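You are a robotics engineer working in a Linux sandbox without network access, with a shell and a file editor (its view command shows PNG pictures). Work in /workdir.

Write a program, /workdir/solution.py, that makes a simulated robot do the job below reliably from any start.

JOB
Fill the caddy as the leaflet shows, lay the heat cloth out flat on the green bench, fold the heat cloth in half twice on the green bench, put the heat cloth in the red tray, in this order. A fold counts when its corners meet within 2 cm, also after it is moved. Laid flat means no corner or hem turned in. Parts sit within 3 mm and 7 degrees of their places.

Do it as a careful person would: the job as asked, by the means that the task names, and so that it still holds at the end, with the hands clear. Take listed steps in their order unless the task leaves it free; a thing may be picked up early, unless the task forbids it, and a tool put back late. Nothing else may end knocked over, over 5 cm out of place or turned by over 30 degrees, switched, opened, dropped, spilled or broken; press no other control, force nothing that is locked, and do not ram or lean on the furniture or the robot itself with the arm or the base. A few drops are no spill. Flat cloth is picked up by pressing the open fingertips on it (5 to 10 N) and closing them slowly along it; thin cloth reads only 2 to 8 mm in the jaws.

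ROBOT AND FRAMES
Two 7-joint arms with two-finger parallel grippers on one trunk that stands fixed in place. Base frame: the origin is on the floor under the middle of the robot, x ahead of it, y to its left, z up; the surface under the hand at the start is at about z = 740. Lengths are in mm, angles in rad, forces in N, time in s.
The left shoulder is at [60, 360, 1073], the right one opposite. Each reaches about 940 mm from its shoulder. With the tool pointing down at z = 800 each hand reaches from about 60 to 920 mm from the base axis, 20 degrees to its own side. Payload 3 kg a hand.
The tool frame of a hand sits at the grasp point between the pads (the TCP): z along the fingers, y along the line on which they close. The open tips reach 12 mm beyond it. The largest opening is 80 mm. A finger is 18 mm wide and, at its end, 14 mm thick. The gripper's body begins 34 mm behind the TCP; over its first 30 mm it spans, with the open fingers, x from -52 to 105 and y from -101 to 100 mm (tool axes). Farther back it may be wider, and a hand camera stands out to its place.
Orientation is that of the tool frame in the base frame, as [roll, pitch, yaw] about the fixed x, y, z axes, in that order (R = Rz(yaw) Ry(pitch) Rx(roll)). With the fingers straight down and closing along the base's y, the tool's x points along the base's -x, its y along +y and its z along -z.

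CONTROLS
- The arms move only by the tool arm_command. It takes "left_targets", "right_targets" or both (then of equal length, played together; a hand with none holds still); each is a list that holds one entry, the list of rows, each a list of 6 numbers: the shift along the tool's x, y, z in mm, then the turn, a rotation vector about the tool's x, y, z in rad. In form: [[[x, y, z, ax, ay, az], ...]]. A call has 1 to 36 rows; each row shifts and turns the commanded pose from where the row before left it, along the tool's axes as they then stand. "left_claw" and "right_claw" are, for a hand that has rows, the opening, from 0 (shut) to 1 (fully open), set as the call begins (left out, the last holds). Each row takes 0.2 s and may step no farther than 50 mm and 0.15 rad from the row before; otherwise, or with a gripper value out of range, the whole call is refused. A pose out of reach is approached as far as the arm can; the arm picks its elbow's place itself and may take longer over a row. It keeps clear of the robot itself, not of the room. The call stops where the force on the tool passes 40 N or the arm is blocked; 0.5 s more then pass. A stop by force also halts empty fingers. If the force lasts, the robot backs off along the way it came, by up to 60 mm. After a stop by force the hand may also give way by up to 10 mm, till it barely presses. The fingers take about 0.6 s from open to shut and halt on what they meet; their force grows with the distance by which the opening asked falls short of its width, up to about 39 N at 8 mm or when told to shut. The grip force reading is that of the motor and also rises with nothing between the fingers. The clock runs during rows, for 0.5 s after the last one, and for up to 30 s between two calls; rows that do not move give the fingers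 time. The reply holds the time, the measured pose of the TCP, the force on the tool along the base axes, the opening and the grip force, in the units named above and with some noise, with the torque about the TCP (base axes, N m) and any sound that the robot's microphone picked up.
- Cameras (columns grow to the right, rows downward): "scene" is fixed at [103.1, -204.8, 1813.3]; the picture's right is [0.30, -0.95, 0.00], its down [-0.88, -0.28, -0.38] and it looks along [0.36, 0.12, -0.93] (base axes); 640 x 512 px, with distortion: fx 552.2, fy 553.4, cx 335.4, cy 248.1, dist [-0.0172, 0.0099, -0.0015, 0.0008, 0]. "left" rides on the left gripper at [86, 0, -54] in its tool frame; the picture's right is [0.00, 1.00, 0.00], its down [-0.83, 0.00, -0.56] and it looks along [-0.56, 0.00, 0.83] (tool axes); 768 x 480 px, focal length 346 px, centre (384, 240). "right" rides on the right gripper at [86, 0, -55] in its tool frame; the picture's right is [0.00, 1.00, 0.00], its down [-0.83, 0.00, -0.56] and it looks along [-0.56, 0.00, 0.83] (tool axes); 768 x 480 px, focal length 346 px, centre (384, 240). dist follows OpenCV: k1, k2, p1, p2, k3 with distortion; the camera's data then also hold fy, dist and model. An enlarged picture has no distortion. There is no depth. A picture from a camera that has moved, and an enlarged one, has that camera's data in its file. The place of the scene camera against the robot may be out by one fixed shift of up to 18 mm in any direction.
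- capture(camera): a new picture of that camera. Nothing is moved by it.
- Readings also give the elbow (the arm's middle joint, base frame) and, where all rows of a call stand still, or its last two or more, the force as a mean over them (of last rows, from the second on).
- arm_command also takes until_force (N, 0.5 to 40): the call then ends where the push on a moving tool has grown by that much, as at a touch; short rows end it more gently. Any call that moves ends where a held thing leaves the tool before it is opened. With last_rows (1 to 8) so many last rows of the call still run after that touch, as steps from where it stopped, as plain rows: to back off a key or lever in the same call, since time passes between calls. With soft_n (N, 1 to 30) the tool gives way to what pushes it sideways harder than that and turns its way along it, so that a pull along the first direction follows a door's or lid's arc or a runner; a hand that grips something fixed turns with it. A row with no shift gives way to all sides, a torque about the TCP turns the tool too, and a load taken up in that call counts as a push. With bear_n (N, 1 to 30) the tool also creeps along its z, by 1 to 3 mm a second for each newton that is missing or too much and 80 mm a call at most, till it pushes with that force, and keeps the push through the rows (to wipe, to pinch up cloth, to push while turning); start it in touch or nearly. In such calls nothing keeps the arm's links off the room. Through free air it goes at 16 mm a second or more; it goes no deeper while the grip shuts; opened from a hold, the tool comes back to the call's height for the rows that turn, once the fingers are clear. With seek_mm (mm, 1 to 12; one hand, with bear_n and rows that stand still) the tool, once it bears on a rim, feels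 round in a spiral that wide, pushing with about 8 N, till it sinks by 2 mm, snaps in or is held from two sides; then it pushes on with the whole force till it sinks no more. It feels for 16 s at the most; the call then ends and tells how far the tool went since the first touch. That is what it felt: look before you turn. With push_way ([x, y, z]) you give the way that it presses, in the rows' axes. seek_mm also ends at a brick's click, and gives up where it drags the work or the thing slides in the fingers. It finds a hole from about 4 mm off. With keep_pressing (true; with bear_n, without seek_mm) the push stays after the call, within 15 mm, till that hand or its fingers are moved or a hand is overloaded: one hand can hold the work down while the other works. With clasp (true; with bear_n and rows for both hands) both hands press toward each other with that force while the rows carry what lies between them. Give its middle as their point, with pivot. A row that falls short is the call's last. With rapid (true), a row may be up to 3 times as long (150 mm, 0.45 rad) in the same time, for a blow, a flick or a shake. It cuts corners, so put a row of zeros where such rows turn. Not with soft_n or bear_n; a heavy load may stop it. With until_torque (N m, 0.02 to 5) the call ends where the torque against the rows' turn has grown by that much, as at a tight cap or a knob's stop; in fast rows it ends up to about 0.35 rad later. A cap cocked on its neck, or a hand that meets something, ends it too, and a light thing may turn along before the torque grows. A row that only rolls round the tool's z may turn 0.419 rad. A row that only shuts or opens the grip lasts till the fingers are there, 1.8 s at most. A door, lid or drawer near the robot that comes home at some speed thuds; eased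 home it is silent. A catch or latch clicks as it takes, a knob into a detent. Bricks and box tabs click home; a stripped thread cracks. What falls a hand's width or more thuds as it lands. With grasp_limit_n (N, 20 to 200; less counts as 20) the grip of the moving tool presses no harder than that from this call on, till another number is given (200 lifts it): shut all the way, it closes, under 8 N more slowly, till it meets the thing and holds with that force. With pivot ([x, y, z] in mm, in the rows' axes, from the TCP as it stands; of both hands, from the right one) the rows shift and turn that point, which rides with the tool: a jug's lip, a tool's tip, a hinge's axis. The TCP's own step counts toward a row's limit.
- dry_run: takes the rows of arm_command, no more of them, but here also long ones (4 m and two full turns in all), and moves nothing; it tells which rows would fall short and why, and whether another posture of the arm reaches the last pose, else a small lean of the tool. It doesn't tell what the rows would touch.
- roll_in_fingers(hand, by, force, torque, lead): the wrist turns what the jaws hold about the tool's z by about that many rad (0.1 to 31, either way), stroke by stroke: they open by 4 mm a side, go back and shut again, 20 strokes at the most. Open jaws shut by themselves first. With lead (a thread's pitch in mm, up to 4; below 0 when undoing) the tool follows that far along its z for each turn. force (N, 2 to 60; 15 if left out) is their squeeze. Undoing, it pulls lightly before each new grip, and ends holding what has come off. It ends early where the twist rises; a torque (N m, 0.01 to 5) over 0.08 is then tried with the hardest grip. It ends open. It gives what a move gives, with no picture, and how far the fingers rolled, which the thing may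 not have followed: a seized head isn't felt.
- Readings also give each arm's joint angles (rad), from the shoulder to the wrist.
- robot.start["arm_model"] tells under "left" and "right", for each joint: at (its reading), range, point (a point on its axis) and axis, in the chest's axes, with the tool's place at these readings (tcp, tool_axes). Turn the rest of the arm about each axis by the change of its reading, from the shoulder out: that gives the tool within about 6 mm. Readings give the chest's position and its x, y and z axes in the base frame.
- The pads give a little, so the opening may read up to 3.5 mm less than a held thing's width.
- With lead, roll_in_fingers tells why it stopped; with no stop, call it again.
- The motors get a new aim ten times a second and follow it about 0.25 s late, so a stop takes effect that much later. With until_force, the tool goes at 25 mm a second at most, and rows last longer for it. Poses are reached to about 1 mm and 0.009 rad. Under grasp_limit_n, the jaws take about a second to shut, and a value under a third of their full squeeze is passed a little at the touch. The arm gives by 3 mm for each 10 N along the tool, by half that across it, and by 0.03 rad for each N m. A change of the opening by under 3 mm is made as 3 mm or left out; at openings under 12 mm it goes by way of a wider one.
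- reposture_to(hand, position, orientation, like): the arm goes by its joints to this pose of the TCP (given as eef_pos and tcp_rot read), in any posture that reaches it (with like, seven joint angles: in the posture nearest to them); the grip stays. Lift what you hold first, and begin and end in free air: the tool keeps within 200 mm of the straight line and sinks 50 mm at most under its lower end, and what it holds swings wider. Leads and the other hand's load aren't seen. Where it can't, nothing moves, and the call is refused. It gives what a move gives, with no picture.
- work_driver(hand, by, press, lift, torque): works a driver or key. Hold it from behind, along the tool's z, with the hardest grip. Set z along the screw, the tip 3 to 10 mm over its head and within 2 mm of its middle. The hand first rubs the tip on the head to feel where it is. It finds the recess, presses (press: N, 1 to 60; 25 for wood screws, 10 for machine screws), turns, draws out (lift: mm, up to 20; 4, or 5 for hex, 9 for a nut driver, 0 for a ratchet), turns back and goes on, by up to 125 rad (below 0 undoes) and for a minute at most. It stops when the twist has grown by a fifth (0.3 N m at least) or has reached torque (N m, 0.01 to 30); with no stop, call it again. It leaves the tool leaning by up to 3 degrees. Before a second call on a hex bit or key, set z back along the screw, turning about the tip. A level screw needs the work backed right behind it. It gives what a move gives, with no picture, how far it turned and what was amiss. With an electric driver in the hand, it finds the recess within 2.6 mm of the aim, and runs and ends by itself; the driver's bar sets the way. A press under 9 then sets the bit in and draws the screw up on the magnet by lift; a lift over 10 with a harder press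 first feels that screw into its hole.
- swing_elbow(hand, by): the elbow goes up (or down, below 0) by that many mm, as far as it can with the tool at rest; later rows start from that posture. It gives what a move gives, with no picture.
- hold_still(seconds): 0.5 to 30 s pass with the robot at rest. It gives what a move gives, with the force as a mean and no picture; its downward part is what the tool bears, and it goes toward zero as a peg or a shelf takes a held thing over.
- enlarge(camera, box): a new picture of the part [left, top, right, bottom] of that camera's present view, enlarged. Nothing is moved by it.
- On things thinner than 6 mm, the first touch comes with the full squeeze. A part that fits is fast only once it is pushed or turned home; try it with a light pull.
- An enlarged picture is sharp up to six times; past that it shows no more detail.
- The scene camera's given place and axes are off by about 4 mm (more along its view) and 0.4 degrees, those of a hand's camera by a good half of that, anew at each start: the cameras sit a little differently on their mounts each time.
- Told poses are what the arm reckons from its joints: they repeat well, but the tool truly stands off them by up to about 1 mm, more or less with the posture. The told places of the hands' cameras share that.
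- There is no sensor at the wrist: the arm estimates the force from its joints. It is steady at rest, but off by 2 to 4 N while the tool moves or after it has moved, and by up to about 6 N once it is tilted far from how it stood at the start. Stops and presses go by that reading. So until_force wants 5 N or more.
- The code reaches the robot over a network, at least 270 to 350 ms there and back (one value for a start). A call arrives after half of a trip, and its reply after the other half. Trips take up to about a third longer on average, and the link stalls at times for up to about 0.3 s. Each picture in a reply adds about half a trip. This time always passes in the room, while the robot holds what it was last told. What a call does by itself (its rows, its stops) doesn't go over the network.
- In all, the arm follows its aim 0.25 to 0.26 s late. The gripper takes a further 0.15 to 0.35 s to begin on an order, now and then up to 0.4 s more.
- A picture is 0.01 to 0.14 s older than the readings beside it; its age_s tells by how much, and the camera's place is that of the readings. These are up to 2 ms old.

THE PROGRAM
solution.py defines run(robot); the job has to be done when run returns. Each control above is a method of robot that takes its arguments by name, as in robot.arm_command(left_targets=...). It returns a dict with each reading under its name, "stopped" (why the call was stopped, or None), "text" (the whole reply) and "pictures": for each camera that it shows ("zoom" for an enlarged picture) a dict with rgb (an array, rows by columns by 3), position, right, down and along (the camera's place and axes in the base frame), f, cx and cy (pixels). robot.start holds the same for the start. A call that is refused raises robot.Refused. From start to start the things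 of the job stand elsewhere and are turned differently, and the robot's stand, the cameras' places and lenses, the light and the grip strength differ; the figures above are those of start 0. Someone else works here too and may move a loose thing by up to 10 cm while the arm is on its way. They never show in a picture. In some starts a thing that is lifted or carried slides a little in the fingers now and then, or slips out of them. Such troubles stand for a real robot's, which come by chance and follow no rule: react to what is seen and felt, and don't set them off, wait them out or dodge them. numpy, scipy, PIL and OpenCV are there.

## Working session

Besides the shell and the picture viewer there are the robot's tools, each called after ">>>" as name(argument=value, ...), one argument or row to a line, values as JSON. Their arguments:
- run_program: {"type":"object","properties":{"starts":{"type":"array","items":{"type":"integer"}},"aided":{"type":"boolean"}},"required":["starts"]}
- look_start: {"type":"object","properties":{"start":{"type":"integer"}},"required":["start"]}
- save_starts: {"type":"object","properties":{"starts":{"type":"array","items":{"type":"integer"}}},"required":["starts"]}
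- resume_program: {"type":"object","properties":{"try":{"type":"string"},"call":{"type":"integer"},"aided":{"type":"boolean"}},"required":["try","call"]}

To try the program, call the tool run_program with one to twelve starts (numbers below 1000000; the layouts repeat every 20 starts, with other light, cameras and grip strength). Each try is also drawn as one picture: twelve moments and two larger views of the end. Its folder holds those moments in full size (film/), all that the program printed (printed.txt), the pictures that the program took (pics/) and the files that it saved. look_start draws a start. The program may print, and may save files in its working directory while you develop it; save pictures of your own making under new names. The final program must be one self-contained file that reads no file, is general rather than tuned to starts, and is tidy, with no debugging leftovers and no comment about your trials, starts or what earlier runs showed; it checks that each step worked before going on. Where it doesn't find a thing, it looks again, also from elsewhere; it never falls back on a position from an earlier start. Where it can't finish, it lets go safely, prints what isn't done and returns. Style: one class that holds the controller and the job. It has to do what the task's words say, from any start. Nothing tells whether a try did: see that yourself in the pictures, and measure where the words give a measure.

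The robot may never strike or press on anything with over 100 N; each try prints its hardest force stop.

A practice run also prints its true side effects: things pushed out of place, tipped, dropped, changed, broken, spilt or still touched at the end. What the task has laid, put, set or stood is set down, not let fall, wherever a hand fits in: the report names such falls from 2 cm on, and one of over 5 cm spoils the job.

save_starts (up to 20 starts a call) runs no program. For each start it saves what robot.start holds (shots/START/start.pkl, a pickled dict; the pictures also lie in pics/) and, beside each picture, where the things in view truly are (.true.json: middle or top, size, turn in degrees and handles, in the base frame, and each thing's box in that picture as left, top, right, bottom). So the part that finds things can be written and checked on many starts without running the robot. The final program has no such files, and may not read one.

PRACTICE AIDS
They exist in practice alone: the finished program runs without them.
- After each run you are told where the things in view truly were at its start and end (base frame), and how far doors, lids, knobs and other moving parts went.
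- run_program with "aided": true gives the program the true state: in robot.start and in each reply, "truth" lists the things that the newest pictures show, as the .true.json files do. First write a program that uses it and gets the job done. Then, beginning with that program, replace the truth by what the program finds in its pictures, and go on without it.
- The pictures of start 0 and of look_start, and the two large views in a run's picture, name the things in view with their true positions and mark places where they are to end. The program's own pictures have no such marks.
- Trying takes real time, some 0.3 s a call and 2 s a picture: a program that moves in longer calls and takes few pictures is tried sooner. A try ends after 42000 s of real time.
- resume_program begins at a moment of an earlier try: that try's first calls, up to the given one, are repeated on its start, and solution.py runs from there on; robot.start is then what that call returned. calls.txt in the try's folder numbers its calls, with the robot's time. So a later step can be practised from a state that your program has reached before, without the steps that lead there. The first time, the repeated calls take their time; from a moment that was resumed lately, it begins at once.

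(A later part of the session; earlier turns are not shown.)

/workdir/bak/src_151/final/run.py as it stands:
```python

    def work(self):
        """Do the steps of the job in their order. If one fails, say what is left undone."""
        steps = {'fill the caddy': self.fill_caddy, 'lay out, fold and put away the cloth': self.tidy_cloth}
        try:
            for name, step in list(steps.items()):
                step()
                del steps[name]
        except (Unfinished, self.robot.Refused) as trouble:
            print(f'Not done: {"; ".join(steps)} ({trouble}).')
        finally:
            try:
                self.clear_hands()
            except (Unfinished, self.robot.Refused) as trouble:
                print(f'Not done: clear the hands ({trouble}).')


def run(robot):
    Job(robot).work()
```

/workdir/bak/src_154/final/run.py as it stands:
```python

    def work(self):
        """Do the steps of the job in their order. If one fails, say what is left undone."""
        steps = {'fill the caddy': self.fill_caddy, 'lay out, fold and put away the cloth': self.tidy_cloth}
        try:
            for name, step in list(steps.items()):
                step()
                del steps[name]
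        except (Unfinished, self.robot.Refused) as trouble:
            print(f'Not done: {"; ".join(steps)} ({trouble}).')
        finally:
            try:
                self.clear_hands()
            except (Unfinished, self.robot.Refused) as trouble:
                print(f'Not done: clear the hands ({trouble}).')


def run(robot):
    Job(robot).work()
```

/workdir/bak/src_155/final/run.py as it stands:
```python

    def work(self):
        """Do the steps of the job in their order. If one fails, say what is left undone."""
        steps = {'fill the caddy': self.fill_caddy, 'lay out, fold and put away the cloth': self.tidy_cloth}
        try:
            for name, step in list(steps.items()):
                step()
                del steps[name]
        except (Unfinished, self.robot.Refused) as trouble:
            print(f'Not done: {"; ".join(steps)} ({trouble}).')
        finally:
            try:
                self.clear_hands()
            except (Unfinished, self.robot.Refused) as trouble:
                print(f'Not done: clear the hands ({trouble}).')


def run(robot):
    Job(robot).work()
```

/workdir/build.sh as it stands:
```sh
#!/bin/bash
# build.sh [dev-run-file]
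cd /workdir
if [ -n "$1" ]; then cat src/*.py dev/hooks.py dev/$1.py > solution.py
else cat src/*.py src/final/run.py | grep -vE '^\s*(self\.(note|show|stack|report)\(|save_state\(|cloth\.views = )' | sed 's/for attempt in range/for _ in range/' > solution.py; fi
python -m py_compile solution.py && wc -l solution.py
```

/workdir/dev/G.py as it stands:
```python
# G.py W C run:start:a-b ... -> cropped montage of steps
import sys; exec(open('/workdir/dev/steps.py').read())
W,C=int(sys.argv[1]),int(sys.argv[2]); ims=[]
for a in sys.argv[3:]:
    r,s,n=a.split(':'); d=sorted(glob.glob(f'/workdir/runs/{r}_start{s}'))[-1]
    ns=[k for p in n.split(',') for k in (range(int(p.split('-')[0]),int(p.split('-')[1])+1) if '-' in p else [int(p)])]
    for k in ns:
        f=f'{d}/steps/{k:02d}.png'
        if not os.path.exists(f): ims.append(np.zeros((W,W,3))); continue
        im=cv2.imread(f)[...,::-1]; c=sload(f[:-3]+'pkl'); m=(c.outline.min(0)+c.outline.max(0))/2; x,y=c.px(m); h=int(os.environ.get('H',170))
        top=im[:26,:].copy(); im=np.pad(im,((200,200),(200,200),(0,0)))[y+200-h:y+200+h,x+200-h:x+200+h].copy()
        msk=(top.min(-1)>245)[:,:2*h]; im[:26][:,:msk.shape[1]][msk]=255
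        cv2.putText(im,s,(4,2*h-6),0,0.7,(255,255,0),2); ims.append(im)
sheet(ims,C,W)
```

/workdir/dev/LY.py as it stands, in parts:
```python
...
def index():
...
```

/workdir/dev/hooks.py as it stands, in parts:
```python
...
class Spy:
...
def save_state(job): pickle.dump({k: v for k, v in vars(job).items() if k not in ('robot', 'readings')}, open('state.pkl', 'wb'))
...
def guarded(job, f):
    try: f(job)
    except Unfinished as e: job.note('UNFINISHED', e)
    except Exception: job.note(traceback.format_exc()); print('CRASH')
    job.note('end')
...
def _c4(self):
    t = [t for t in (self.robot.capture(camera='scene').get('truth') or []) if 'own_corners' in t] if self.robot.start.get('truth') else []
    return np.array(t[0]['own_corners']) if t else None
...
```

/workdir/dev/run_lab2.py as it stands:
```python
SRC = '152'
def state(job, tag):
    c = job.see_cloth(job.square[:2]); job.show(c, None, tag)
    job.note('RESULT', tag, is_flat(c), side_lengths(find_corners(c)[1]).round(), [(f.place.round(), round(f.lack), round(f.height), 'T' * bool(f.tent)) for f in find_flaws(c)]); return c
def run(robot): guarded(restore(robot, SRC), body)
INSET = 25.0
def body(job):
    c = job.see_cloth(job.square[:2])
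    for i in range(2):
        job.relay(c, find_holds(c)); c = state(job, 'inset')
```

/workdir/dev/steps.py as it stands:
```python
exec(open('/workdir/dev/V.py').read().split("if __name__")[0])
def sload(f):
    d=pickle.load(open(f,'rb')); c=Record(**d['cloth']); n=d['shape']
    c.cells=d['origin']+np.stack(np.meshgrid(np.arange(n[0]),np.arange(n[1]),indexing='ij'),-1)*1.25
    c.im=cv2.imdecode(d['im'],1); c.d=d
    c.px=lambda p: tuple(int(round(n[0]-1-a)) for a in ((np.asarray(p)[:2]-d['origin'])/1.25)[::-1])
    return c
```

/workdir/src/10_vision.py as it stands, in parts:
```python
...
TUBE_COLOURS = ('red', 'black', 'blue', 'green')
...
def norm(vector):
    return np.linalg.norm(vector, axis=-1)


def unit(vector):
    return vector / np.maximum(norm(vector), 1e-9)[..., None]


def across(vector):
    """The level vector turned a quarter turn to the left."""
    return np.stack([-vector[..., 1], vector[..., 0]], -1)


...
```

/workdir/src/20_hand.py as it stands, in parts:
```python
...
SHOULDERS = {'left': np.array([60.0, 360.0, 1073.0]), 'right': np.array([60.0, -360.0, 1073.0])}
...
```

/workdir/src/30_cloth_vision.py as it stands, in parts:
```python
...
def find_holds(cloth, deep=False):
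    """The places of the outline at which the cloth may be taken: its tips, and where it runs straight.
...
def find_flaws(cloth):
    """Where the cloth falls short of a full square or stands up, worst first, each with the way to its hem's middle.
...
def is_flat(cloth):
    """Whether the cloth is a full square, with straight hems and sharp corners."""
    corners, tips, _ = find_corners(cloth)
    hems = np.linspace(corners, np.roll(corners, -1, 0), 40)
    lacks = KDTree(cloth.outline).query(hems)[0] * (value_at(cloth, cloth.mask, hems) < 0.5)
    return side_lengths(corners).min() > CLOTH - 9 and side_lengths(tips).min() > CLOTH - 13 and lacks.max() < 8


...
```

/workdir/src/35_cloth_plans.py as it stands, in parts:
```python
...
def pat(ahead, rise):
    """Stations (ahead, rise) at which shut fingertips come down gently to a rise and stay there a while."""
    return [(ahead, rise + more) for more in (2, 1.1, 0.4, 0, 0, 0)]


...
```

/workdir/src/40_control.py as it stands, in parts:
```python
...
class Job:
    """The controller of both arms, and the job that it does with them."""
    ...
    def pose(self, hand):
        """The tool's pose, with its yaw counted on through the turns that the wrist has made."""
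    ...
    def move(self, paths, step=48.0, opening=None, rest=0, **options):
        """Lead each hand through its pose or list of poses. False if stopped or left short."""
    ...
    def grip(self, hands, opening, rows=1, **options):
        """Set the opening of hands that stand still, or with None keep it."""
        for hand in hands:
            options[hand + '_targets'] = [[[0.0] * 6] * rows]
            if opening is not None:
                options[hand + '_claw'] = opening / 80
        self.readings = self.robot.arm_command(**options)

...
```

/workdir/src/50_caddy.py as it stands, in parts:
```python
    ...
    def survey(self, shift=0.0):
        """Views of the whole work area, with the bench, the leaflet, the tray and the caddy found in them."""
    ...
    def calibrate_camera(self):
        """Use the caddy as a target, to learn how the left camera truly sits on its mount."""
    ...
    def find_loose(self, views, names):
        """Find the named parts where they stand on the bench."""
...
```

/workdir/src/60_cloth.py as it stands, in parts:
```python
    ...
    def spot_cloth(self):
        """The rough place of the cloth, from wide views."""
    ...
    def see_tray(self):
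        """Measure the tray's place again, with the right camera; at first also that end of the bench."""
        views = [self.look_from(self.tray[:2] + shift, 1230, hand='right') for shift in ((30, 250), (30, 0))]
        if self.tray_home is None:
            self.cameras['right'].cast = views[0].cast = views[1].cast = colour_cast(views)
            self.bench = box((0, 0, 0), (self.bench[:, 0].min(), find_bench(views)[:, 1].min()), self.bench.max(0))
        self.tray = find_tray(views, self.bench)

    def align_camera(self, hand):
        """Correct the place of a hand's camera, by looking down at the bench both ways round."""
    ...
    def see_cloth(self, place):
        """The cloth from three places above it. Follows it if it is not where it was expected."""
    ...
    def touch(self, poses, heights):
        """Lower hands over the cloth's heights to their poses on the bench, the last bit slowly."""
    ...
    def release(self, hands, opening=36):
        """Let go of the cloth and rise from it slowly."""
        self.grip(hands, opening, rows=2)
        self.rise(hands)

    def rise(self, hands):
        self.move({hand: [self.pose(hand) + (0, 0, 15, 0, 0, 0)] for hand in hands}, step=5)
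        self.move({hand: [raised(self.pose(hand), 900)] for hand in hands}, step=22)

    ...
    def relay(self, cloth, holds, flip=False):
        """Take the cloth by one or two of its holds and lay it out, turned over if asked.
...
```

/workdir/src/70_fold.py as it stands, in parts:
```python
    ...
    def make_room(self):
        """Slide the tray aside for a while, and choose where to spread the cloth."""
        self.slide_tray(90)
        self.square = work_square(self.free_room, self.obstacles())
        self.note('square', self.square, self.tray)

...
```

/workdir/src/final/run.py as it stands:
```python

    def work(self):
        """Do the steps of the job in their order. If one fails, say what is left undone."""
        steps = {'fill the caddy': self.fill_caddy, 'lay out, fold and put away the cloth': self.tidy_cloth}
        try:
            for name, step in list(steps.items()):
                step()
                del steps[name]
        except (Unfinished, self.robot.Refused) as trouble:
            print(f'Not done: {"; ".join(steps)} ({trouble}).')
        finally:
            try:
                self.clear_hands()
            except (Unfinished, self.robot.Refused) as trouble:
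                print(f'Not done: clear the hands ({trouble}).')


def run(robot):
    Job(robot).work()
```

View /workdir/v/m.png

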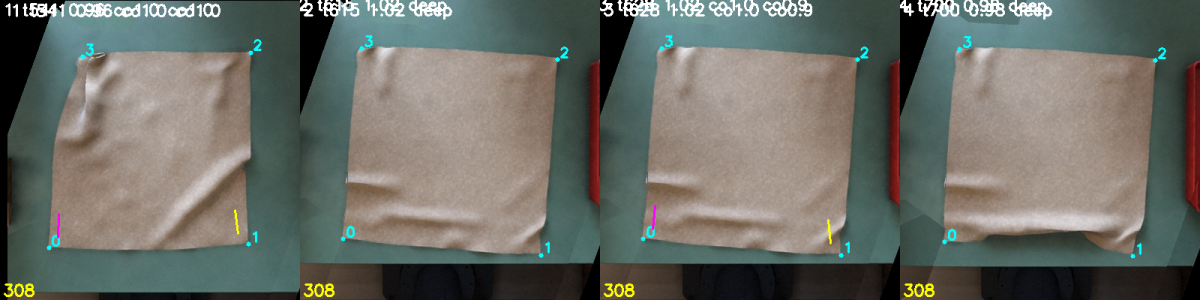

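```bash
cd /workdir && cat > dev/lab_c.py <<'E'
# cloth-only lab: parts stay where they stand
DRAWS = (np.inf,)
_room = Job.room_at
def room_at(self, cells):
    r = _room(self, cells)
    for p in (self.loose if self.tray_home is not None else []): r = np.minimum(r, norm(cells - p.pose[:2]) - 25)
    return r
Job.room_at = room_at
def prepare(job):
    views = job.survey(); job.calibrate_camera()
    job.find_loose(views, list(TUBE_COLOURS + ('candle', 'candle', 'block', 'glue')))
    job.see_tray()
    for hand in SHOULDERS: job.align_camera(hand)
    job.tray_home = job.tray; job.make_room(); save_state(job); job.note('ATTEMPT', 0)
def state(job, tag):
    c = job.see_cloth(job.square[:2]); job.show(c, None, tag)
    job.note('RESULT', tag, round(c.share, 2), is_flat(c), [(f.place.round(), round(f.lack), round(f.height), 'T' * bool(f.tent)) for f in find_flaws(c)] if c.share > 0.9 else ''); return c
def run(robot): guarded(Job(Spy(robot)), body)
START = int(os.getcwd().split('start')[-1]) if 'start' in os.getcwd() else 0
E
cat dev/lab_c.py - > dev/run_lab2.py <<'E'
V = [332, 333, 334, 335, 336, 337, 338, 339, 341, 343, 347, 325, 0].index(START) % 4
INSET = (45.0, 25.0, 45.0, 12.0)[V]
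def lay(self, paths):
    hands = list(paths)
    if not (self.move({hand: path[0] for hand, path in paths.items()}, step=30, rest=3)
            and self.move({hand: path[1:3] for hand, path in paths.items()}, step=20)
            and self.move({hand: path[3:-1] for hand, path in paths.items()})): return
    rel = lambda tag: self.note('REL', tag, [(k, (np.array([out[h][:2], across(out[h][:2])]) @ (X[k, :2] - end[h][:2])).round(), X[k, 2] - 740) for X in [_c4(self)] for h in hands for k in [int(norm(X[:, :2] - end[h][:2]).argmin())]])
    out = {h: np.r_[unit(p[-1, :2] - p[-2, :2]), 0, 0, 0, 0] for h, p in paths.items()}
    up = np.array([0, 0, 1, 0, 0, 0.]); end = {h: p[-1] - 5 * up for h, p in paths.items()}
    go = lambda st, **k: self.move({h: [end[h] + a * out[h] + r * up for a, r in st] for h in hands}, **k)
    rel('high')
    go([(0, 5)], step=10); rel('low')
    if V == 0 or len(hands) < 2:
        self.release(hands); rel('end'); return
    self.grip(hands, 13, rows=2)
    self.touch(end, dict.fromkeys(hands, -4))
    self.grip(hands, None, rows=3, bear_n=7)
    self.grip(hands, 54, rows=3, bear_n=7); rel('opened')
    go([(0, 22)], step=6); self.grip(hands, 0, rows=2); rel('risen')
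    go([(-10, 22), (-12, 12), (-17, 6)] + pat(-20, 0.7), step=4, until_force=25); rel('pressed')
    go([(12, 0.9), (12, 0.9)], step=4, until_force=25)
    self.rise(hands); rel('end')
Job.lay = lay
def body(job):
    prepare(job)
    c = job.see_cloth(job.spot_cloth())
    for i in range(4):
        holds = find_holds(c)
        for hold in holds: hold.worth *= 0.6 ** (i > 1 and any(norm(hold.place - p) < 80 for p in job.released))
        job.relay(c, holds); c = state(job, f'V{V}')
E
./build.sh run_lab2
```

```text
2530 solution.py
```

>>> run_program(
  starts=[332,333,334,335,336,337,338,339,341,343,347,325],
  aided=true,
)

```text
start 332: the program ran to its end; ended at 459 s after 198 calls; force stops 0; side effects: kit tray was pushed out of place; picture: runs/157_start332/film.png
truly, at the start (base frame, mm): wooden caddy middle [472.0, 296.0, 757.0], turned -10.0 degrees; green stringer tube middle [581.0, 469.0, 797.0], turned -111.0 degrees; red stringer tube middle [610.0, 372.0, 797.0], turned -72.0 degrees; blue stringer tube middle [611.0, 309.0, 797.0], turned -105.0 degrees; black stringer tube middle [620.0, 246.0, 797.0], turned -100.0 degrees; short candle middle [458.0, 559.0, 779.0], turned -105.0 degrees; short candle middle [402.0, 422.0, 779.0], turned -64.0 degrees; candle block middle [449.0, 185.0, 765.0], turned 178.0 degrees; glue bottle middle [509.0, 158.0, 784.0], turned -104.0 degrees; heat cloth middle [556.0, -5.0, 760.0], its own corners [[575.0, 80.0, 741.0], [473.0, -22.0, 741.0], [504.0, -140.0, 741.0], [664.0, 49.0, 769.0]], 31% lying open; green bench top [620.0, 43.0, 740.0], turned 90.0 degrees; kit tray top [490.0, -335.0, 744.0], turned -90.0 degrees; leaflet middle [751.0, 258.0, 873.0], turned -91.0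 degrees; red tray middle [490.0, -335.0, 755.0], turned -90.0 degrees
truly, at the end (base frame, mm): wooden caddy middle [472.0, 296.0, 757.0], turned -10.0 degrees; green stringer tube middle [581.0, 469.0, 797.0], turned -111.0 degrees; red stringer tube middle [610.0, 372.0, 797.0], turned -72.0 degrees; blue stringer tube middle [611.0, 309.0, 797.0], turned -105.0 degrees; black stringer tube middle [620.0, 246.0, 797.0], turned -100.0 degrees; short candle middle [458.0, 559.0, 779.0], turned -105.0 degrees; short candle middle [402.0, 422.0, 779.0], turned -64.0 degrees; candle block middle [449.0, 185.0, 765.0], turned 178.0 degrees; glue bottle middle [509.0, 158.0, 784.0], turned -104.0 degrees; heat cloth middle [485.0, -183.0, 752.0], its own corners [[336.0, -38.0, 744.0], [421.0, -112.0, 743.0], [562.0, -249.0, 780.0], [493.0, -230.0, 741.0]], 33% lying open; green bench top [620.0, 43.0, 740.0], turned 90.0 degrees; kit tray top [491.0, -421.0, 744.0], turned -90.0 degrees; red tray middle [491.0, -421.0, 755.0], turned -90.0 degrees

start 333: the program ran to its end; ended at 555 s after 252 calls; force stops 2, the hardest at 56 N; side effects: kit tray was pushed out of place; picture: runs/157_start333/film.png
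truly, at the start (base frame, mm): wooden caddy middle [434.0, 157.0, 757.0], turned -64.0 degrees; green stringer tube middle [513.0, 323.0, 797.0], turned -61.0 degrees; red stringer tube middle [577.0, 330.0, 797.0], turned -77.0 degrees; blue stringer tube middle [555.0, 254.0, 797.0], turned -76.0 degrees; black stringer tube middle [595.0, 169.0, 797.0], turned -117.0 degrees; short candle middle [292.0, 378.0, 779.0], turned -63.0 degrees; short candle middle [433.0, 374.0, 779.0], turned -110.0 degrees; candle block middle [311.0, 76.0, 765.0], turned -175.0 degrees; glue bottle middle [300.0, 159.0, 784.0], turned -57.0 degrees; heat cloth middle [472.0, -73.0, 758.0], its own corners [[408.0, 42.0, 742.0], [391.0, -91.0, 744.0], [483.0, -220.0, 741.0], [561.0, 18.0, 741.0]], 36% lying open; green bench top [570.0, -57.0, 740.0], turned 90.0 degrees; kit tray top [440.0, -435.0, 744.0], turned -90.0 degrees; leaflet middle [757.0, 215.0, 873.0], turned -94.0 degrees; red tray middle [440.0, -435.0, 755.0], turned -90.0 degrees
truly, at the end (base frame, mm): wooden caddy middle [434.0, 157.0, 757.0], turned -64.0 degrees; green stringer tube middle [513.0, 323.0, 797.0], turned -61.0 degrees; red stringer tube middle [577.0, 330.0, 797.0], turned -77.0 degrees; blue stringer tube middle [555.0, 254.0, 797.0], turned -76.0 degrees; black stringer tube middle [595.0, 169.0, 797.0], turned -117.0 degrees; short candle middle [292.0, 378.0, 779.0], turned -63.0 degrees; short candle middle [433.0, 374.0, 779.0], turned -110.0 degrees; candle block middle [311.0, 76.0, 765.0], turned -175.0 degrees; glue bottle middle [300.0, 159.0, 784.0], turned -57.0 degrees; heat cloth middle [460.0, -149.0, 741.0], its own corners [[237.0, -66.0, 741.0], [375.0, -367.0, 741.0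], [681.0, -233.0, 741.0], [542.0, 69.0, 741.0]], 100% lying open; green bench top [570.0, -57.0, 740.0], turned 90.0 degrees; kit tray top [440.0, -518.0, 744.0], turned -90.0 degrees; red tray middle [440.0, -518.0, 755.0], turned -90.0 degrees

start 334: the program ran to its end; ended at 575 s after 256 calls; force stops 0; side effects: kit tray was pushed out of place; picture: runs/157_start334/film.png
truly, at the start (base frame, mm): wooden caddy middle [510.0, 473.0, 757.0], turned 88.0 degrees; green stringer tube middle [600.0, 276.0, 797.0], turned -82.0 degrees; red stringer tube middle [542.0, 294.0, 797.0], turned -83.0 degrees; blue stringer tube middle [667.0, 150.0, 797.0], turned -113.0 degrees; black stringer tube middle [661.0, 247.0, 797.0], turned -76.0 degrees; short candle middle [417.0, 463.0, 779.0], turned -115.0 degrees; short candle middle [429.0, 338.0, 779.0], turned -78.0 degrees; candle block middle [605.0, 424.0, 765.0], turned 99.0 degrees; glue bottle middle [537.0, 239.0, 784.0], turned 91.0 degrees; heat cloth middle [547.0, -54.0, 759.0], its own corners [[515.0, 38.0, 748.0], [447.0, -61.0, 751.0], [546.0, -197.0, 741.0], [639.0, -23.0, 741.0]], 34% lying open; green bench top [670.0, -7.0, 740.0], turned 90.0 degrees; kit tray top [540.0, -385.0, 744.0], turned -90.0 degrees; red tray middle [540.0, -385.0, 755.0], turned -90.0 degrees; leaflet middle [850.0, 299.0, 873.0], turned -101.0 degrees
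truly, at the end (base frame, mm): wooden caddy middle [510.0, 473.0, 757.0], turned 88.0 degrees; green stringer tube middle [600.0, 276.0, 797.0], turned -82.0 degrees; red stringer tube middle [542.0, 294.0, 797.0], turned -83.0 degrees; blue stringer tube middle [667.0, 150.0, 797.0], turned -113.0 degrees; black stringer tube middle [661.0, 247.0, 797.0], turned -76.0 degrees; short candle middle [417.0, 463.0, 779.0], turned -115.0 degrees; short candle middle [429.0, 338.0, 779.0], turned -78.0 degrees; candle block middle [605.0, 424.0, 765.0], turned 99.0 degrees; glue bottle middle [537.0, 239.0, 784.0], turned 91.0 degrees; heat cloth middle [613.0, -112.0, 746.0], its own corners [[687.0, 104.0, 741.0], [439.0, -92.0, 754.0], [639.0, -167.0, 750.0], [622.0, -145.0, 743.0]], 63% lying open; green bench top [670.0, -7.0, 740.0], turned 90.0 degrees; kit tray top [540.0, -473.0, 744.0], turned -90.0 degrees; red tray middle [540.0, -473.0, 755.0], turned -90.0 degrees

start 335: the program ran to its end; ended at 574 s after 252 calls; force stops 0; side effects: kit tray was pushed out of place; picture: runs/157_start335/film.png
truly, at the start (base frame, mm): wooden caddy middle [396.0, 235.0, 757.0], turned -165.0 degrees; green stringer tube middle [642.0, 458.0, 797.0], turned -66.0 degrees; red stringer tube middle [553.0, 395.0, 797.0], turned -90.0 degrees; blue stringer tube middle [550.0, 313.0, 797.0], turned -81.0 degrees; black stringer tube middle [554.0, 252.0, 797.0], turned -112.0 degrees; short candle middle [328.0, 518.0, 779.0], turned -118.0 degrees; short candle middle [266.0, 372.0, 779.0], turned -93.0 degrees; candle block middle [417.0, 360.0, 765.0], turned -73.0 degrees; glue bottle middle [415.0, 455.0, 784.0], turned -114.0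 degrees; heat cloth middle [448.0, 10.0, 760.0], its own corners [[416.0, 89.0, 767.0], [362.0, -9.0, 745.0], [439.0, -132.0, 741.0], [575.0, 84.0, 741.0]], 34% lying open; green bench top [570.0, 43.0, 740.0], turned 90.0 degrees; kit tray top [440.0, -335.0, 744.0], turned -90.0 degrees; leaflet middle [773.0, 340.0, 873.0], turned -91.0 degrees
truly, at the end (base frame, mm): wooden caddy middle [396.0, 235.0, 757.0], turned -165.0 degrees; green stringer tube middle [642.0, 458.0, 797.0], turned -66.0 degrees; red stringer tube middle [553.0, 395.0, 797.0], turned -90.0 degrees; blue stringer tube middle [550.0, 313.0, 797.0], turned -81.0 degrees; black stringer tube middle [554.0, 252.0, 797.0], turned -112.0 degrees; short candle middle [328.0, 518.0, 779.0], turned -118.0 degrees; short candle middle [266.0, 372.0, 779.0], turned -93.0 degrees; candle block middle [417.0, 360.0, 765.0], turned -73.0 degrees; glue bottle middle [415.0, 455.0, 784.0], turned -114.0 degrees; heat cloth middle [494.0, -92.0, 741.0], its own corners [[330.0, 79.0, 741.0], [322.0, -251.0, 741.0], [654.0, -264.0, 743.0], [664.0, 67.0, 741.0]], 100% lying open; green bench top [570.0, 43.0, 740.0], turned 90.0 degrees; kit tray top [441.0, -419.0, 744.0], turned -90.0 degrees; red tray middle [441.0, -419.0, 755.0], turned -90.0 degrees

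start 336: the program ran to its end; ended at 470 s after 192 calls; force stops 1, the hardest at 46 N; side effects: kit tray was pushed out of place; picture: runs/157_start336/film.png
truly, at the start (base frame, mm): wooden caddy middle [519.0, 327.0, 757.0], turned -82.0 degrees; green stringer tube middle [617.0, 415.0, 797.0], turned -101.0 degrees; red stringer tube middle [622.0, 293.0, 797.0], turned -71.0 degrees; blue stringer tube middle [617.0, 201.0, 797.0], turned -62.0 degrees; black stringer tube middle [615.0, 124.0, 797.0], turned -69.0 degrees; short candle middle [412.0, 466.0, 779.0], turned -113.0 degrees; short candle middle [356.0, 261.0, 779.0], turned -127.0 degrees; candle block middle [559.0, 172.0, 765.0], turned -37.0 degrees; glue bottle middle [445.0, 543.0, 784.0], turned 109.0 degrees; heat cloth middle [537.0, -24.0, 759.0], its own corners [[526.0, 71.0, 747.0], [455.0, -52.0, 741.0], [499.0, -168.0, 741.0], [672.0, 14.0, 741.0]], 30% lying open; green bench top [670.0, -7.0, 740.0], turned 90.0 degrees; leaflet middle [829.0, 302.0, 873.0], turned -99.0 degrees; red tray middle [540.0, -385.0, 755.0], turned -90.0 degrees
truly, at the end (base frame, mm): wooden caddy middle [519.0, 327.0, 757.0], turned -82.0 degrees; green stringer tube middle [617.0, 415.0, 797.0], turned -101.0 degrees; red stringer tube middle [622.0, 293.0, 797.0], turned -71.0 degrees; blue stringer tube middle [617.0, 201.0, 797.0], turned -62.0 degrees; black stringer tube middle [615.0, 124.0, 797.0], turned -69.0 degrees; short candle middle [412.0, 466.0, 779.0], turned -113.0 degrees; short candle middle [356.0, 261.0, 779.0], turned -127.0 degrees; candle block middle [559.0, 172.0, 765.0], turned -37.0 degrees; glue bottle middle [445.0, 543.0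, 784.0], turned 109.0 degrees; heat cloth middle [544.0, -106.0, 742.0], its own corners [[391.0, 75.0, 741.0], [365.0, -255.0, 741.0], [697.0, -284.0, 753.0], [719.0, 37.0, 741.0]], 99% lying open; green bench top [670.0, -7.0, 740.0], turned 90.0 degrees; kit tray top [540.0, -468.0, 744.0], turned -90.0 degrees; red tray middle [540.0, -468.0, 755.0], turned -90.0 degrees

start 337: the program ran to its end; ended at 535 s after 247 calls; force stops 1, the hardest at 43 N; side effects: kit tray was pushed out of place; picture: runs/157_start337/film.png
truly, at the start (base frame, mm): wooden caddy middle [512.0, 123.0, 757.0], turned 175.0 degrees; green stringer tube middle [654.0, 380.0, 797.0], turned -55.0 degrees; red stringer tube middle [596.0, 215.0, 797.0], turned -72.0 degrees; blue stringer tube middle [625.0, 321.0, 797.0], turned -81.0 degrees; black stringer tube middle [775.0, 93.0, 797.0], turned -86.0 degrees; short candle middle [499.0, 435.0, 779.0], turned -122.0 degrees; short candle middle [500.0, 377.0, 779.0], turned -97.0 degrees; candle block middle [413.0, 454.0, 765.0], turned -136.0 degrees; glue bottle middle [628.0, 451.0, 784.0], turned 21.0 degrees; heat cloth middle [622.0, -56.0, 759.0], its own corners [[585.0, 23.0, 746.0], [533.0, -115.0, 741.0], [651.0, -112.0, 769.0], [701.0, -35.0, 741.0]], 32% lying open; green bench top [670.0, -7.0, 740.0], turned 90.0 degrees; kit tray top [540.0, -385.0, 744.0], turned -90.0 degrees; red tray middle [540.0, -385.0, 755.0], turned -90.0 degrees
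truly, at the end (base frame, mm): wooden caddy middle [512.0, 123.0, 757.0], turned 175.0 degrees; green stringer tube middle [654.0, 380.0, 797.0], turned -55.0 degrees; red stringer tube middle [596.0, 215.0, 797.0], turned -72.0 degrees; blue stringer tube middle [625.0, 321.0, 797.0], turned -81.0 degrees; black stringer tube middle [775.0, 93.0, 797.0], turned -86.0 degrees; short candle middle [499.0, 435.0, 779.0], turned -122.0 degrees; short candle middle [500.0, 377.0, 779.0], turned -97.0 degrees; candle block middle [413.0, 454.0, 765.0], turned -136.0 degrees; glue bottle middle [628.0, 451.0, 784.0], turned 21.0 degrees; heat cloth middle [515.0, -156.0, 741.0], its own corners [[349.0, 16.0, 741.0], [345.0, -317.0, 741.0], [679.0, -325.0, 741.0], [684.0, 5.0, 741.0]], 100% lying open; green bench top [670.0, -7.0, 740.0], turned 90.0 degrees; kit tray top [541.0, -476.0, 744.0], turned -90.0 degrees; red tray middle [541.0, -476.0, 755.0], turned -90.0 degrees

start 338: the program ran to its end; ended at 516 s after 245 calls; force stops 2, the hardest at 55 N; side effects: kit tray was pushed out of place; picture: runs/157_start338/film.png
truly, at the start (base frame, mm): wooden caddy middle [499.0, 246.0, 757.0], turned -61.0 degrees; green stringer tube middle [542.0, 391.0, 797.0], turned -92.0 degrees; red stringer tube middle [613.0, 414.0, 797.0], turned -76.0 degrees; blue stringer tube middle [666.0, 189.0, 797.0], turned -113.0 degrees; black stringer tube middle [646.0, 279.0, 797.0], turned -71.0 degrees; short candle middle [447.0, 481.0, 779.0], turned -109.0 degrees; short candle middle [404.0, 381.0, 779.0], turned -57.0 degrees; candle block middle [334.0, 321.0, 765.0], turned -173.0 degrees; glue bottle middle [351.0, 153.0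, 784.0], turned 48.0 degrees; heat cloth middle [537.0, 56.0, 761.0], its own corners [[473.0, 131.0, 751.0], [480.0, -6.0, 741.0], [583.0, -83.0, 741.0], [626.0, 169.0, 742.0]], 35% lying open; green bench top [620.0, 43.0, 740.0], turned 90.0 degrees; kit tray top [490.0, -335.0, 744.0], turned -90.0 degrees; red tray middle [490.0, -335.0, 755.0], turned -90.0 degrees; leaflet middle [811.0, 290.0, 873.0], turned -91.0 degrees
truly, at the end (base frame, mm): wooden caddy middle [499.0, 246.0, 757.0], turned -61.0 degrees; green stringer tube middle [542.0, 391.0, 797.0], turned -92.0 degrees; red stringer tube middle [613.0, 414.0, 797.0], turned -76.0 degrees; blue stringer tube middle [666.0, 189.0, 797.0], turned -113.0 degrees; black stringer tube middle [646.0, 279.0, 797.0], turned -71.0 degrees; short candle middle [404.0, 381.0, 779.0], turned -57.0 degrees; candle block middle [334.0, 321.0, 765.0], turned -173.0 degrees; glue bottle middle [351.0, 153.0, 784.0], turned 48.0 degrees; heat cloth middle [520.0, -97.0, 742.0], its own corners [[383.0, -274.0, 741.0], [697.0, -244.0, 741.0], [660.0, 79.0, 754.0], [350.0, 33.0, 748.0]], 94% lying open; green bench top [620.0, 43.0, 740.0], turned 90.0 degrees; kit tray top [496.0, -418.0, 744.0], turned -88.0 degrees; red tray middle [496.0, -418.0, 755.0], turned -88.0 degrees

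start 339: the program ran to its end; ended at 567 s after 253 calls; force stops 0; side effects: kit tray was pushed out of place; picture: runs/157_start339/film.png
truly, at the start (base frame, mm): wooden caddy middle [577.0, 426.0, 757.0], turned 76.0 degrees; green stringer tube middle [776.0, 330.0, 797.0], turned -57.0 degrees; red stringer tube middle [631.0, 206.0, 797.0], turned -79.0 degrees; blue stringer tube middle [681.0, 282.0, 797.0], turned -117.0 degrees; black stringer tube middle [722.0, 161.0, 797.0], turned -107.0 degrees; short candle middle [415.0, 391.0, 779.0], turned -85.0 degrees; short candle middle [461.0, 390.0, 779.0], turned -52.0 degrees; candle block middle [571.0, 245.0, 765.0], turned -140.0 degrees; glue bottle middle [776.0, 179.0, 784.0], turned 174.0 degrees; heat cloth middle [570.0, -36.0, 760.0], its own corners [[539.0, 56.0, 749.0], [489.0, -58.0, 742.0], [560.0, -187.0, 741.0], [682.0, 15.0, 741.0]], 32% lying open; green bench top [720.0, -7.0, 740.0], turned 90.0 degrees; kit tray top [590.0, -385.0, 744.0], turned -90.0 degrees; red tray middle [590.0, -385.0, 755.0], turned -90.0 degrees
truly, at the end (base frame, mm): wooden caddy middle [577.0, 426.0, 757.0], turned 76.0 degrees; green stringer tube middle [776.0, 330.0, 797.0], turned -57.0 degrees; red stringer tube middle [631.0, 206.0, 797.0], turned -79.0 degrees; blue stringer tube middle [681.0, 282.0, 797.0], turned -117.0 degrees; black stringer tube middle [722.0, 161.0, 797.0], turned -107.0 degrees; short candle middle [415.0, 391.0, 779.0], turned -85.0 degrees; short candle middle [461.0, 390.0, 779.0], turned -52.0 degrees; candle block middle [571.0, 245.0, 765.0], turned -140.0 degrees; glue bottle middle [776.0, 179.0, 784.0], turned 174.0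 degrees; heat cloth middle [549.0, -128.0, 741.0], its own corners [[379.0, 34.0, 741.0], [384.0, -291.0, 747.0], [716.0, -293.0, 741.0], [687.0, 32.0, 749.0]], 99% lying open; green bench top [720.0, -7.0, 740.0], turned 90.0 degrees; kit tray top [590.0, -475.0, 744.0], turned -90.0 degrees; red tray middle [590.0, -475.0, 755.0], turned -90.0 degrees

start 341: the program ran to its end; ended at 445 s after 194 calls; force stops 1, the hardest at 50 N; side effects: kit tray was pushed out of place; picture: runs/157_start341/film.png
truly, at the start (base frame, mm): wooden caddy middle [622.0, 442.0, 757.0], turned 170.0 degrees; green stringer tube middle [615.0, 309.0, 797.0], turned -89.0 degrees; red stringer tube middle [674.0, 297.0, 797.0], turned -68.0 degrees; blue stringer tube middle [591.0, 164.0, 797.0], turned -65.0 degrees; black stringer tube middle [718.0, 58.0, 797.0], turned -79.0 degrees; short candle middle [504.0, 272.0, 779.0], turned -123.0 degrees; short candle middle [383.0, 342.0, 779.0], turned -121.0 degrees; candle block middle [603.0, 235.0, 765.0], turned 101.0 degrees; glue bottle middle [425.0, 175.0, 784.0], turned -49.0 degrees; heat cloth middle [546.0, -106.0, 760.0], its own corners [[539.0, -5.0, 741.0], [491.0, -136.0, 753.0], [505.0, -260.0, 762.0], [667.0, -60.0, 741.0]], 37% lying open; green bench top [670.0, -57.0, 740.0], turned 90.0 degrees; kit tray top [540.0, -435.0, 744.0], turned -90.0 degrees; leaflet middle [867.0, 215.0, 873.0], turned -89.0 degrees; red tray middle [540.0, -435.0, 755.0], turned -90.0 degrees
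truly, at the end (base frame, mm): wooden caddy middle [622.0, 442.0, 757.0], turned 170.0 degrees; green stringer tube middle [615.0, 309.0, 797.0], turned -89.0 degrees; red stringer tube middle [674.0, 297.0, 797.0], turned -68.0 degrees; blue stringer tube middle [591.0, 164.0, 797.0], turned -65.0 degrees; black stringer tube middle [718.0, 58.0, 797.0], turned -79.0 degrees; short candle middle [504.0, 272.0, 779.0], turned -123.0 degrees; short candle middle [383.0, 342.0, 779.0], turned -121.0 degrees; candle block middle [603.0, 235.0, 765.0], turned 101.0 degrees; glue bottle middle [425.0, 175.0, 784.0], turned -49.0 degrees; heat cloth middle [525.0, -170.0, 743.0], its own corners [[364.0, -1.0, 741.0], [359.0, -327.0, 741.0], [692.0, -337.0, 741.0], [634.0, -38.0, 751.0]], 90% lying open; green bench top [670.0, -57.0, 740.0], turned 90.0 degrees; kit tray top [540.0, -524.0, 744.0], turned -90.0 degrees; red tray middle [540.0, -524.0, 755.0], turned -90.0 degrees

start 343: the program ran to its end; ended at 559 s after 249 calls; force stops 0; side effects: kit tray was pushed out of place; picture: runs/157_start343/film.png
truly, at the start (base frame, mm): wooden caddy middle [455.0, 296.0, 757.0], turned -107.0 degrees; green stringer tube middle [437.0, 440.0, 797.0], turned -109.0 degrees; red stringer tube middle [579.0, 364.0, 797.0], turned -104.0 degrees; blue stringer tube middle [564.0, 216.0, 797.0], turned -107.0 degrees; black stringer tube middle [669.0, 171.0, 797.0], turned -62.0 degrees; short candle middle [345.0, 414.0, 779.0], turned -54.0 degrees; short candle middle [427.0, 501.0, 779.0], turned -60.0 degrees; candle block middle [261.0, 315.0, 765.0], turned -32.0 degrees; glue bottle middle [310.0, 158.0, 784.0], turned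 168.0 degrees; heat cloth middle [496.0, 13.0, 762.0], its own corners [[455.0, 98.0, 749.0], [431.0, -33.0, 743.0], [518.0, -133.0, 741.0], [519.0, 81.0, 741.0]], 29% lying open; green bench top [570.0, 43.0, 740.0], turned 90.0 degrees; kit tray top [440.0, -335.0, 744.0], turned -90.0 degrees; leaflet middle [714.0, 423.0, 873.0], turned -91.0 degrees; red tray middle [440.0, -335.0, 755.0], turned -90.0 degrees
truly, at the end (base frame, mm): wooden caddy middle [455.0, 296.0, 757.0], turned -107.0 degrees; green stringer tube middle [437.0, 440.0, 797.0], turned -109.0 degrees; red stringer tube middle [579.0, 364.0, 797.0], turned -104.0 degrees; blue stringer tube middle [564.0, 216.0, 797.0], turned -107.0 degrees; black stringer tube middle [669.0, 171.0, 797.0], turned -62.0 degrees; short candle middle [345.0, 414.0, 779.0], turned -54.0 degrees; short candle middle [427.0, 501.0, 779.0], turned -60.0 degrees; candle block middle [261.0, 315.0, 765.0], turned -32.0 degrees; glue bottle middle [310.0, 158.0, 784.0], turned 168.0 degrees; heat cloth middle [495.0, -84.0, 742.0], its own corners [[386.0, 77.0, 741.0], [360.0, -250.0, 744.0], [663.0, -244.0, 741.0], [651.0, 85.0, 741.0]], 92% lying open; green bench top [570.0, 43.0, 740.0], turned 90.0 degrees; kit tray top [440.0, -423.0, 744.0], turned -90.0 degrees; red tray middle [440.0, -423.0, 755.0], turned -90.0 degrees

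start 347: the program ran to its end; ended at 586 s after 264 calls; force stops 0; side effects: kit tray was pushed out of place; picture: runs/157_start347/film.png
truly, at the start (base frame, mm): wooden caddy middle [425.0, 160.0, 757.0], turned -64.0 degrees; green stringer tube middle [485.0, 374.0, 797.0], turned -63.0 degrees; red stringer tube middle [594.0, 285.0, 797.0], turned -114.0 degrees; blue stringer tube middle [574.0, 229.0, 797.0], turned -60.0 degrees; black stringer tube middle [554.0, 113.0, 797.0], turned -92.0 degrees; short candle middle [424.0, 359.0, 779.0], turned -79.0 degrees; short candle middle [279.0, 314.0, 779.0], turned -125.0 degrees; candle block middle [618.0, 75.0, 765.0], turned 82.0 degrees; glue bottle middle [508.0, 303.0, 784.0], turned 15.0 degrees; heat cloth middle [498.0, -114.0, 763.0], its own corners [[503.0, -34.0, 741.0], [423.0, -134.0, 741.0], [492.0, -257.0, 741.0], [569.0, -38.0, 741.0]], 26% lying open; green bench top [570.0, -57.0, 740.0], turned 90.0 degrees; leaflet middle [774.0, 292.0, 873.0], turned -85.0 degrees; red tray middle [440.0, -435.0, 755.0], turned -90.0 degrees
truly, at the end (base frame, mm): wooden caddy middle [425.0, 160.0, 757.0], turned -64.0 degrees; green stringer tube middle [485.0, 374.0, 797.0], turned -63.0 degrees; red stringer tube middle [594.0, 285.0, 797.0], turned -114.0 degrees; blue stringer tube middle [574.0, 229.0, 797.0], turned -60.0 degrees; black stringer tube middle [554.0, 113.0, 797.0], turned -92.0 degrees; short candle middle [424.0, 359.0, 779.0], turned -79.0 degrees; short candle middle [279.0, 314.0, 779.0], turned -125.0 degrees; candle block middle [618.0, 75.0, 765.0], turned 82.0 degrees; glue bottle middle [508.0, 303.0, 784.0], turned 15.0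 degrees; heat cloth middle [554.0, -167.0, 754.0], its own corners [[634.0, -198.0, 751.0], [426.0, -228.0, 741.0], [459.0, -137.0, 741.0], [519.0, -184.0, 747.0]], 27% lying open; green bench top [570.0, -57.0, 740.0], turned 90.0 degrees; kit tray top [440.0, -525.0, 744.0], turned -90.0 degrees; red tray middle [440.0, -525.0, 755.0], turned -90.0 degrees

start 325: the program ran to its end; ended at 542 s after 243 calls; force stops 0; side effects: kit tray was pushed out of place; picture: runs/157_start325/film.png
truly, at the start (base frame, mm): wooden caddy middle [531.0, 165.0, 757.0], turned 81.0 degrees; green stringer tube middle [609.0, 420.0, 797.0], turned -71.0 degrees; red stringer tube middle [621.0, 305.0, 797.0], turned -116.0 degrees; blue stringer tube middle [691.0, 158.0, 797.0], turned -70.0 degrees; black stringer tube middle [665.0, 112.0, 797.0], turned -74.0 degrees; short candle middle [464.0, 464.0, 779.0], turned -91.0 degrees; short candle middle [431.0, 255.0, 779.0], turned -122.0 degrees; candle block middle [650.0, 478.0, 765.0], turned 20.0 degrees; glue bottle middle [556.0, 418.0, 784.0], turned -143.0 degrees; heat cloth middle [563.0, -28.0, 759.0], its own corners [[559.0, 71.0, 750.0], [470.0, -30.0, 741.0], [527.0, -172.0, 741.0], [660.0, -26.0, 741.0]], 38% lying open; green bench top [670.0, -7.0, 740.0], turned 90.0 degrees; kit tray top [540.0, -385.0, 744.0], turned -90.0 degrees; leaflet middle [833.0, 195.0, 873.0], turned -88.0 degrees; red tray middle [540.0, -385.0, 755.0], turned -90.0 degrees
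truly, at the end (base frame, mm): wooden caddy middle [531.0, 165.0, 757.0], turned 81.0 degrees; green stringer tube middle [609.0, 420.0, 797.0], turned -71.0 degrees; red stringer tube middle [621.0, 305.0, 797.0], turned -116.0 degrees; blue stringer tube middle [691.0, 158.0, 797.0], turned -70.0 degrees; black stringer tube middle [665.0, 112.0, 797.0], turned -74.0 degrees; short candle middle [464.0, 464.0, 779.0], turned -91.0 degrees; short candle middle [431.0, 255.0, 779.0], turned -122.0 degrees; candle block middle [650.0, 478.0, 765.0], turned 20.0 degrees; glue bottle middle [556.0, 418.0, 784.0], turned -143.0 degrees; heat cloth middle [483.0, -162.0, 741.0], its own corners [[317.0, 7.0, 740.0], [314.0, -324.0, 738.0], [648.0, -334.0, 746.0], [650.0, 1.0, 741.0]], 100% lying open; green bench top [670.0, -7.0, 740.0], turned 90.0 degrees; kit tray top [540.0, -467.0, 744.0], turned -90.0 degrees; red tray middle [540.0, -467.0, 755.0], turned -90.0 degrees
```

```bash
cd /workdir; H=200 python dev/G.py 195 8 157:333:2,4,6,8 157:337:2,4,6,8 157:343:2,4,6,8 157:335:2,4,6,8 157:339:2,4,6,8 157:325:2,4,6,8 157:332:2,4,6,8 157:336:2,4,6,8 157:341:2,4,6,8 157:334:2,4,6,8 157:338:2,4,6,8 157:347:2,4,6,8
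```

```text
(no output)
```

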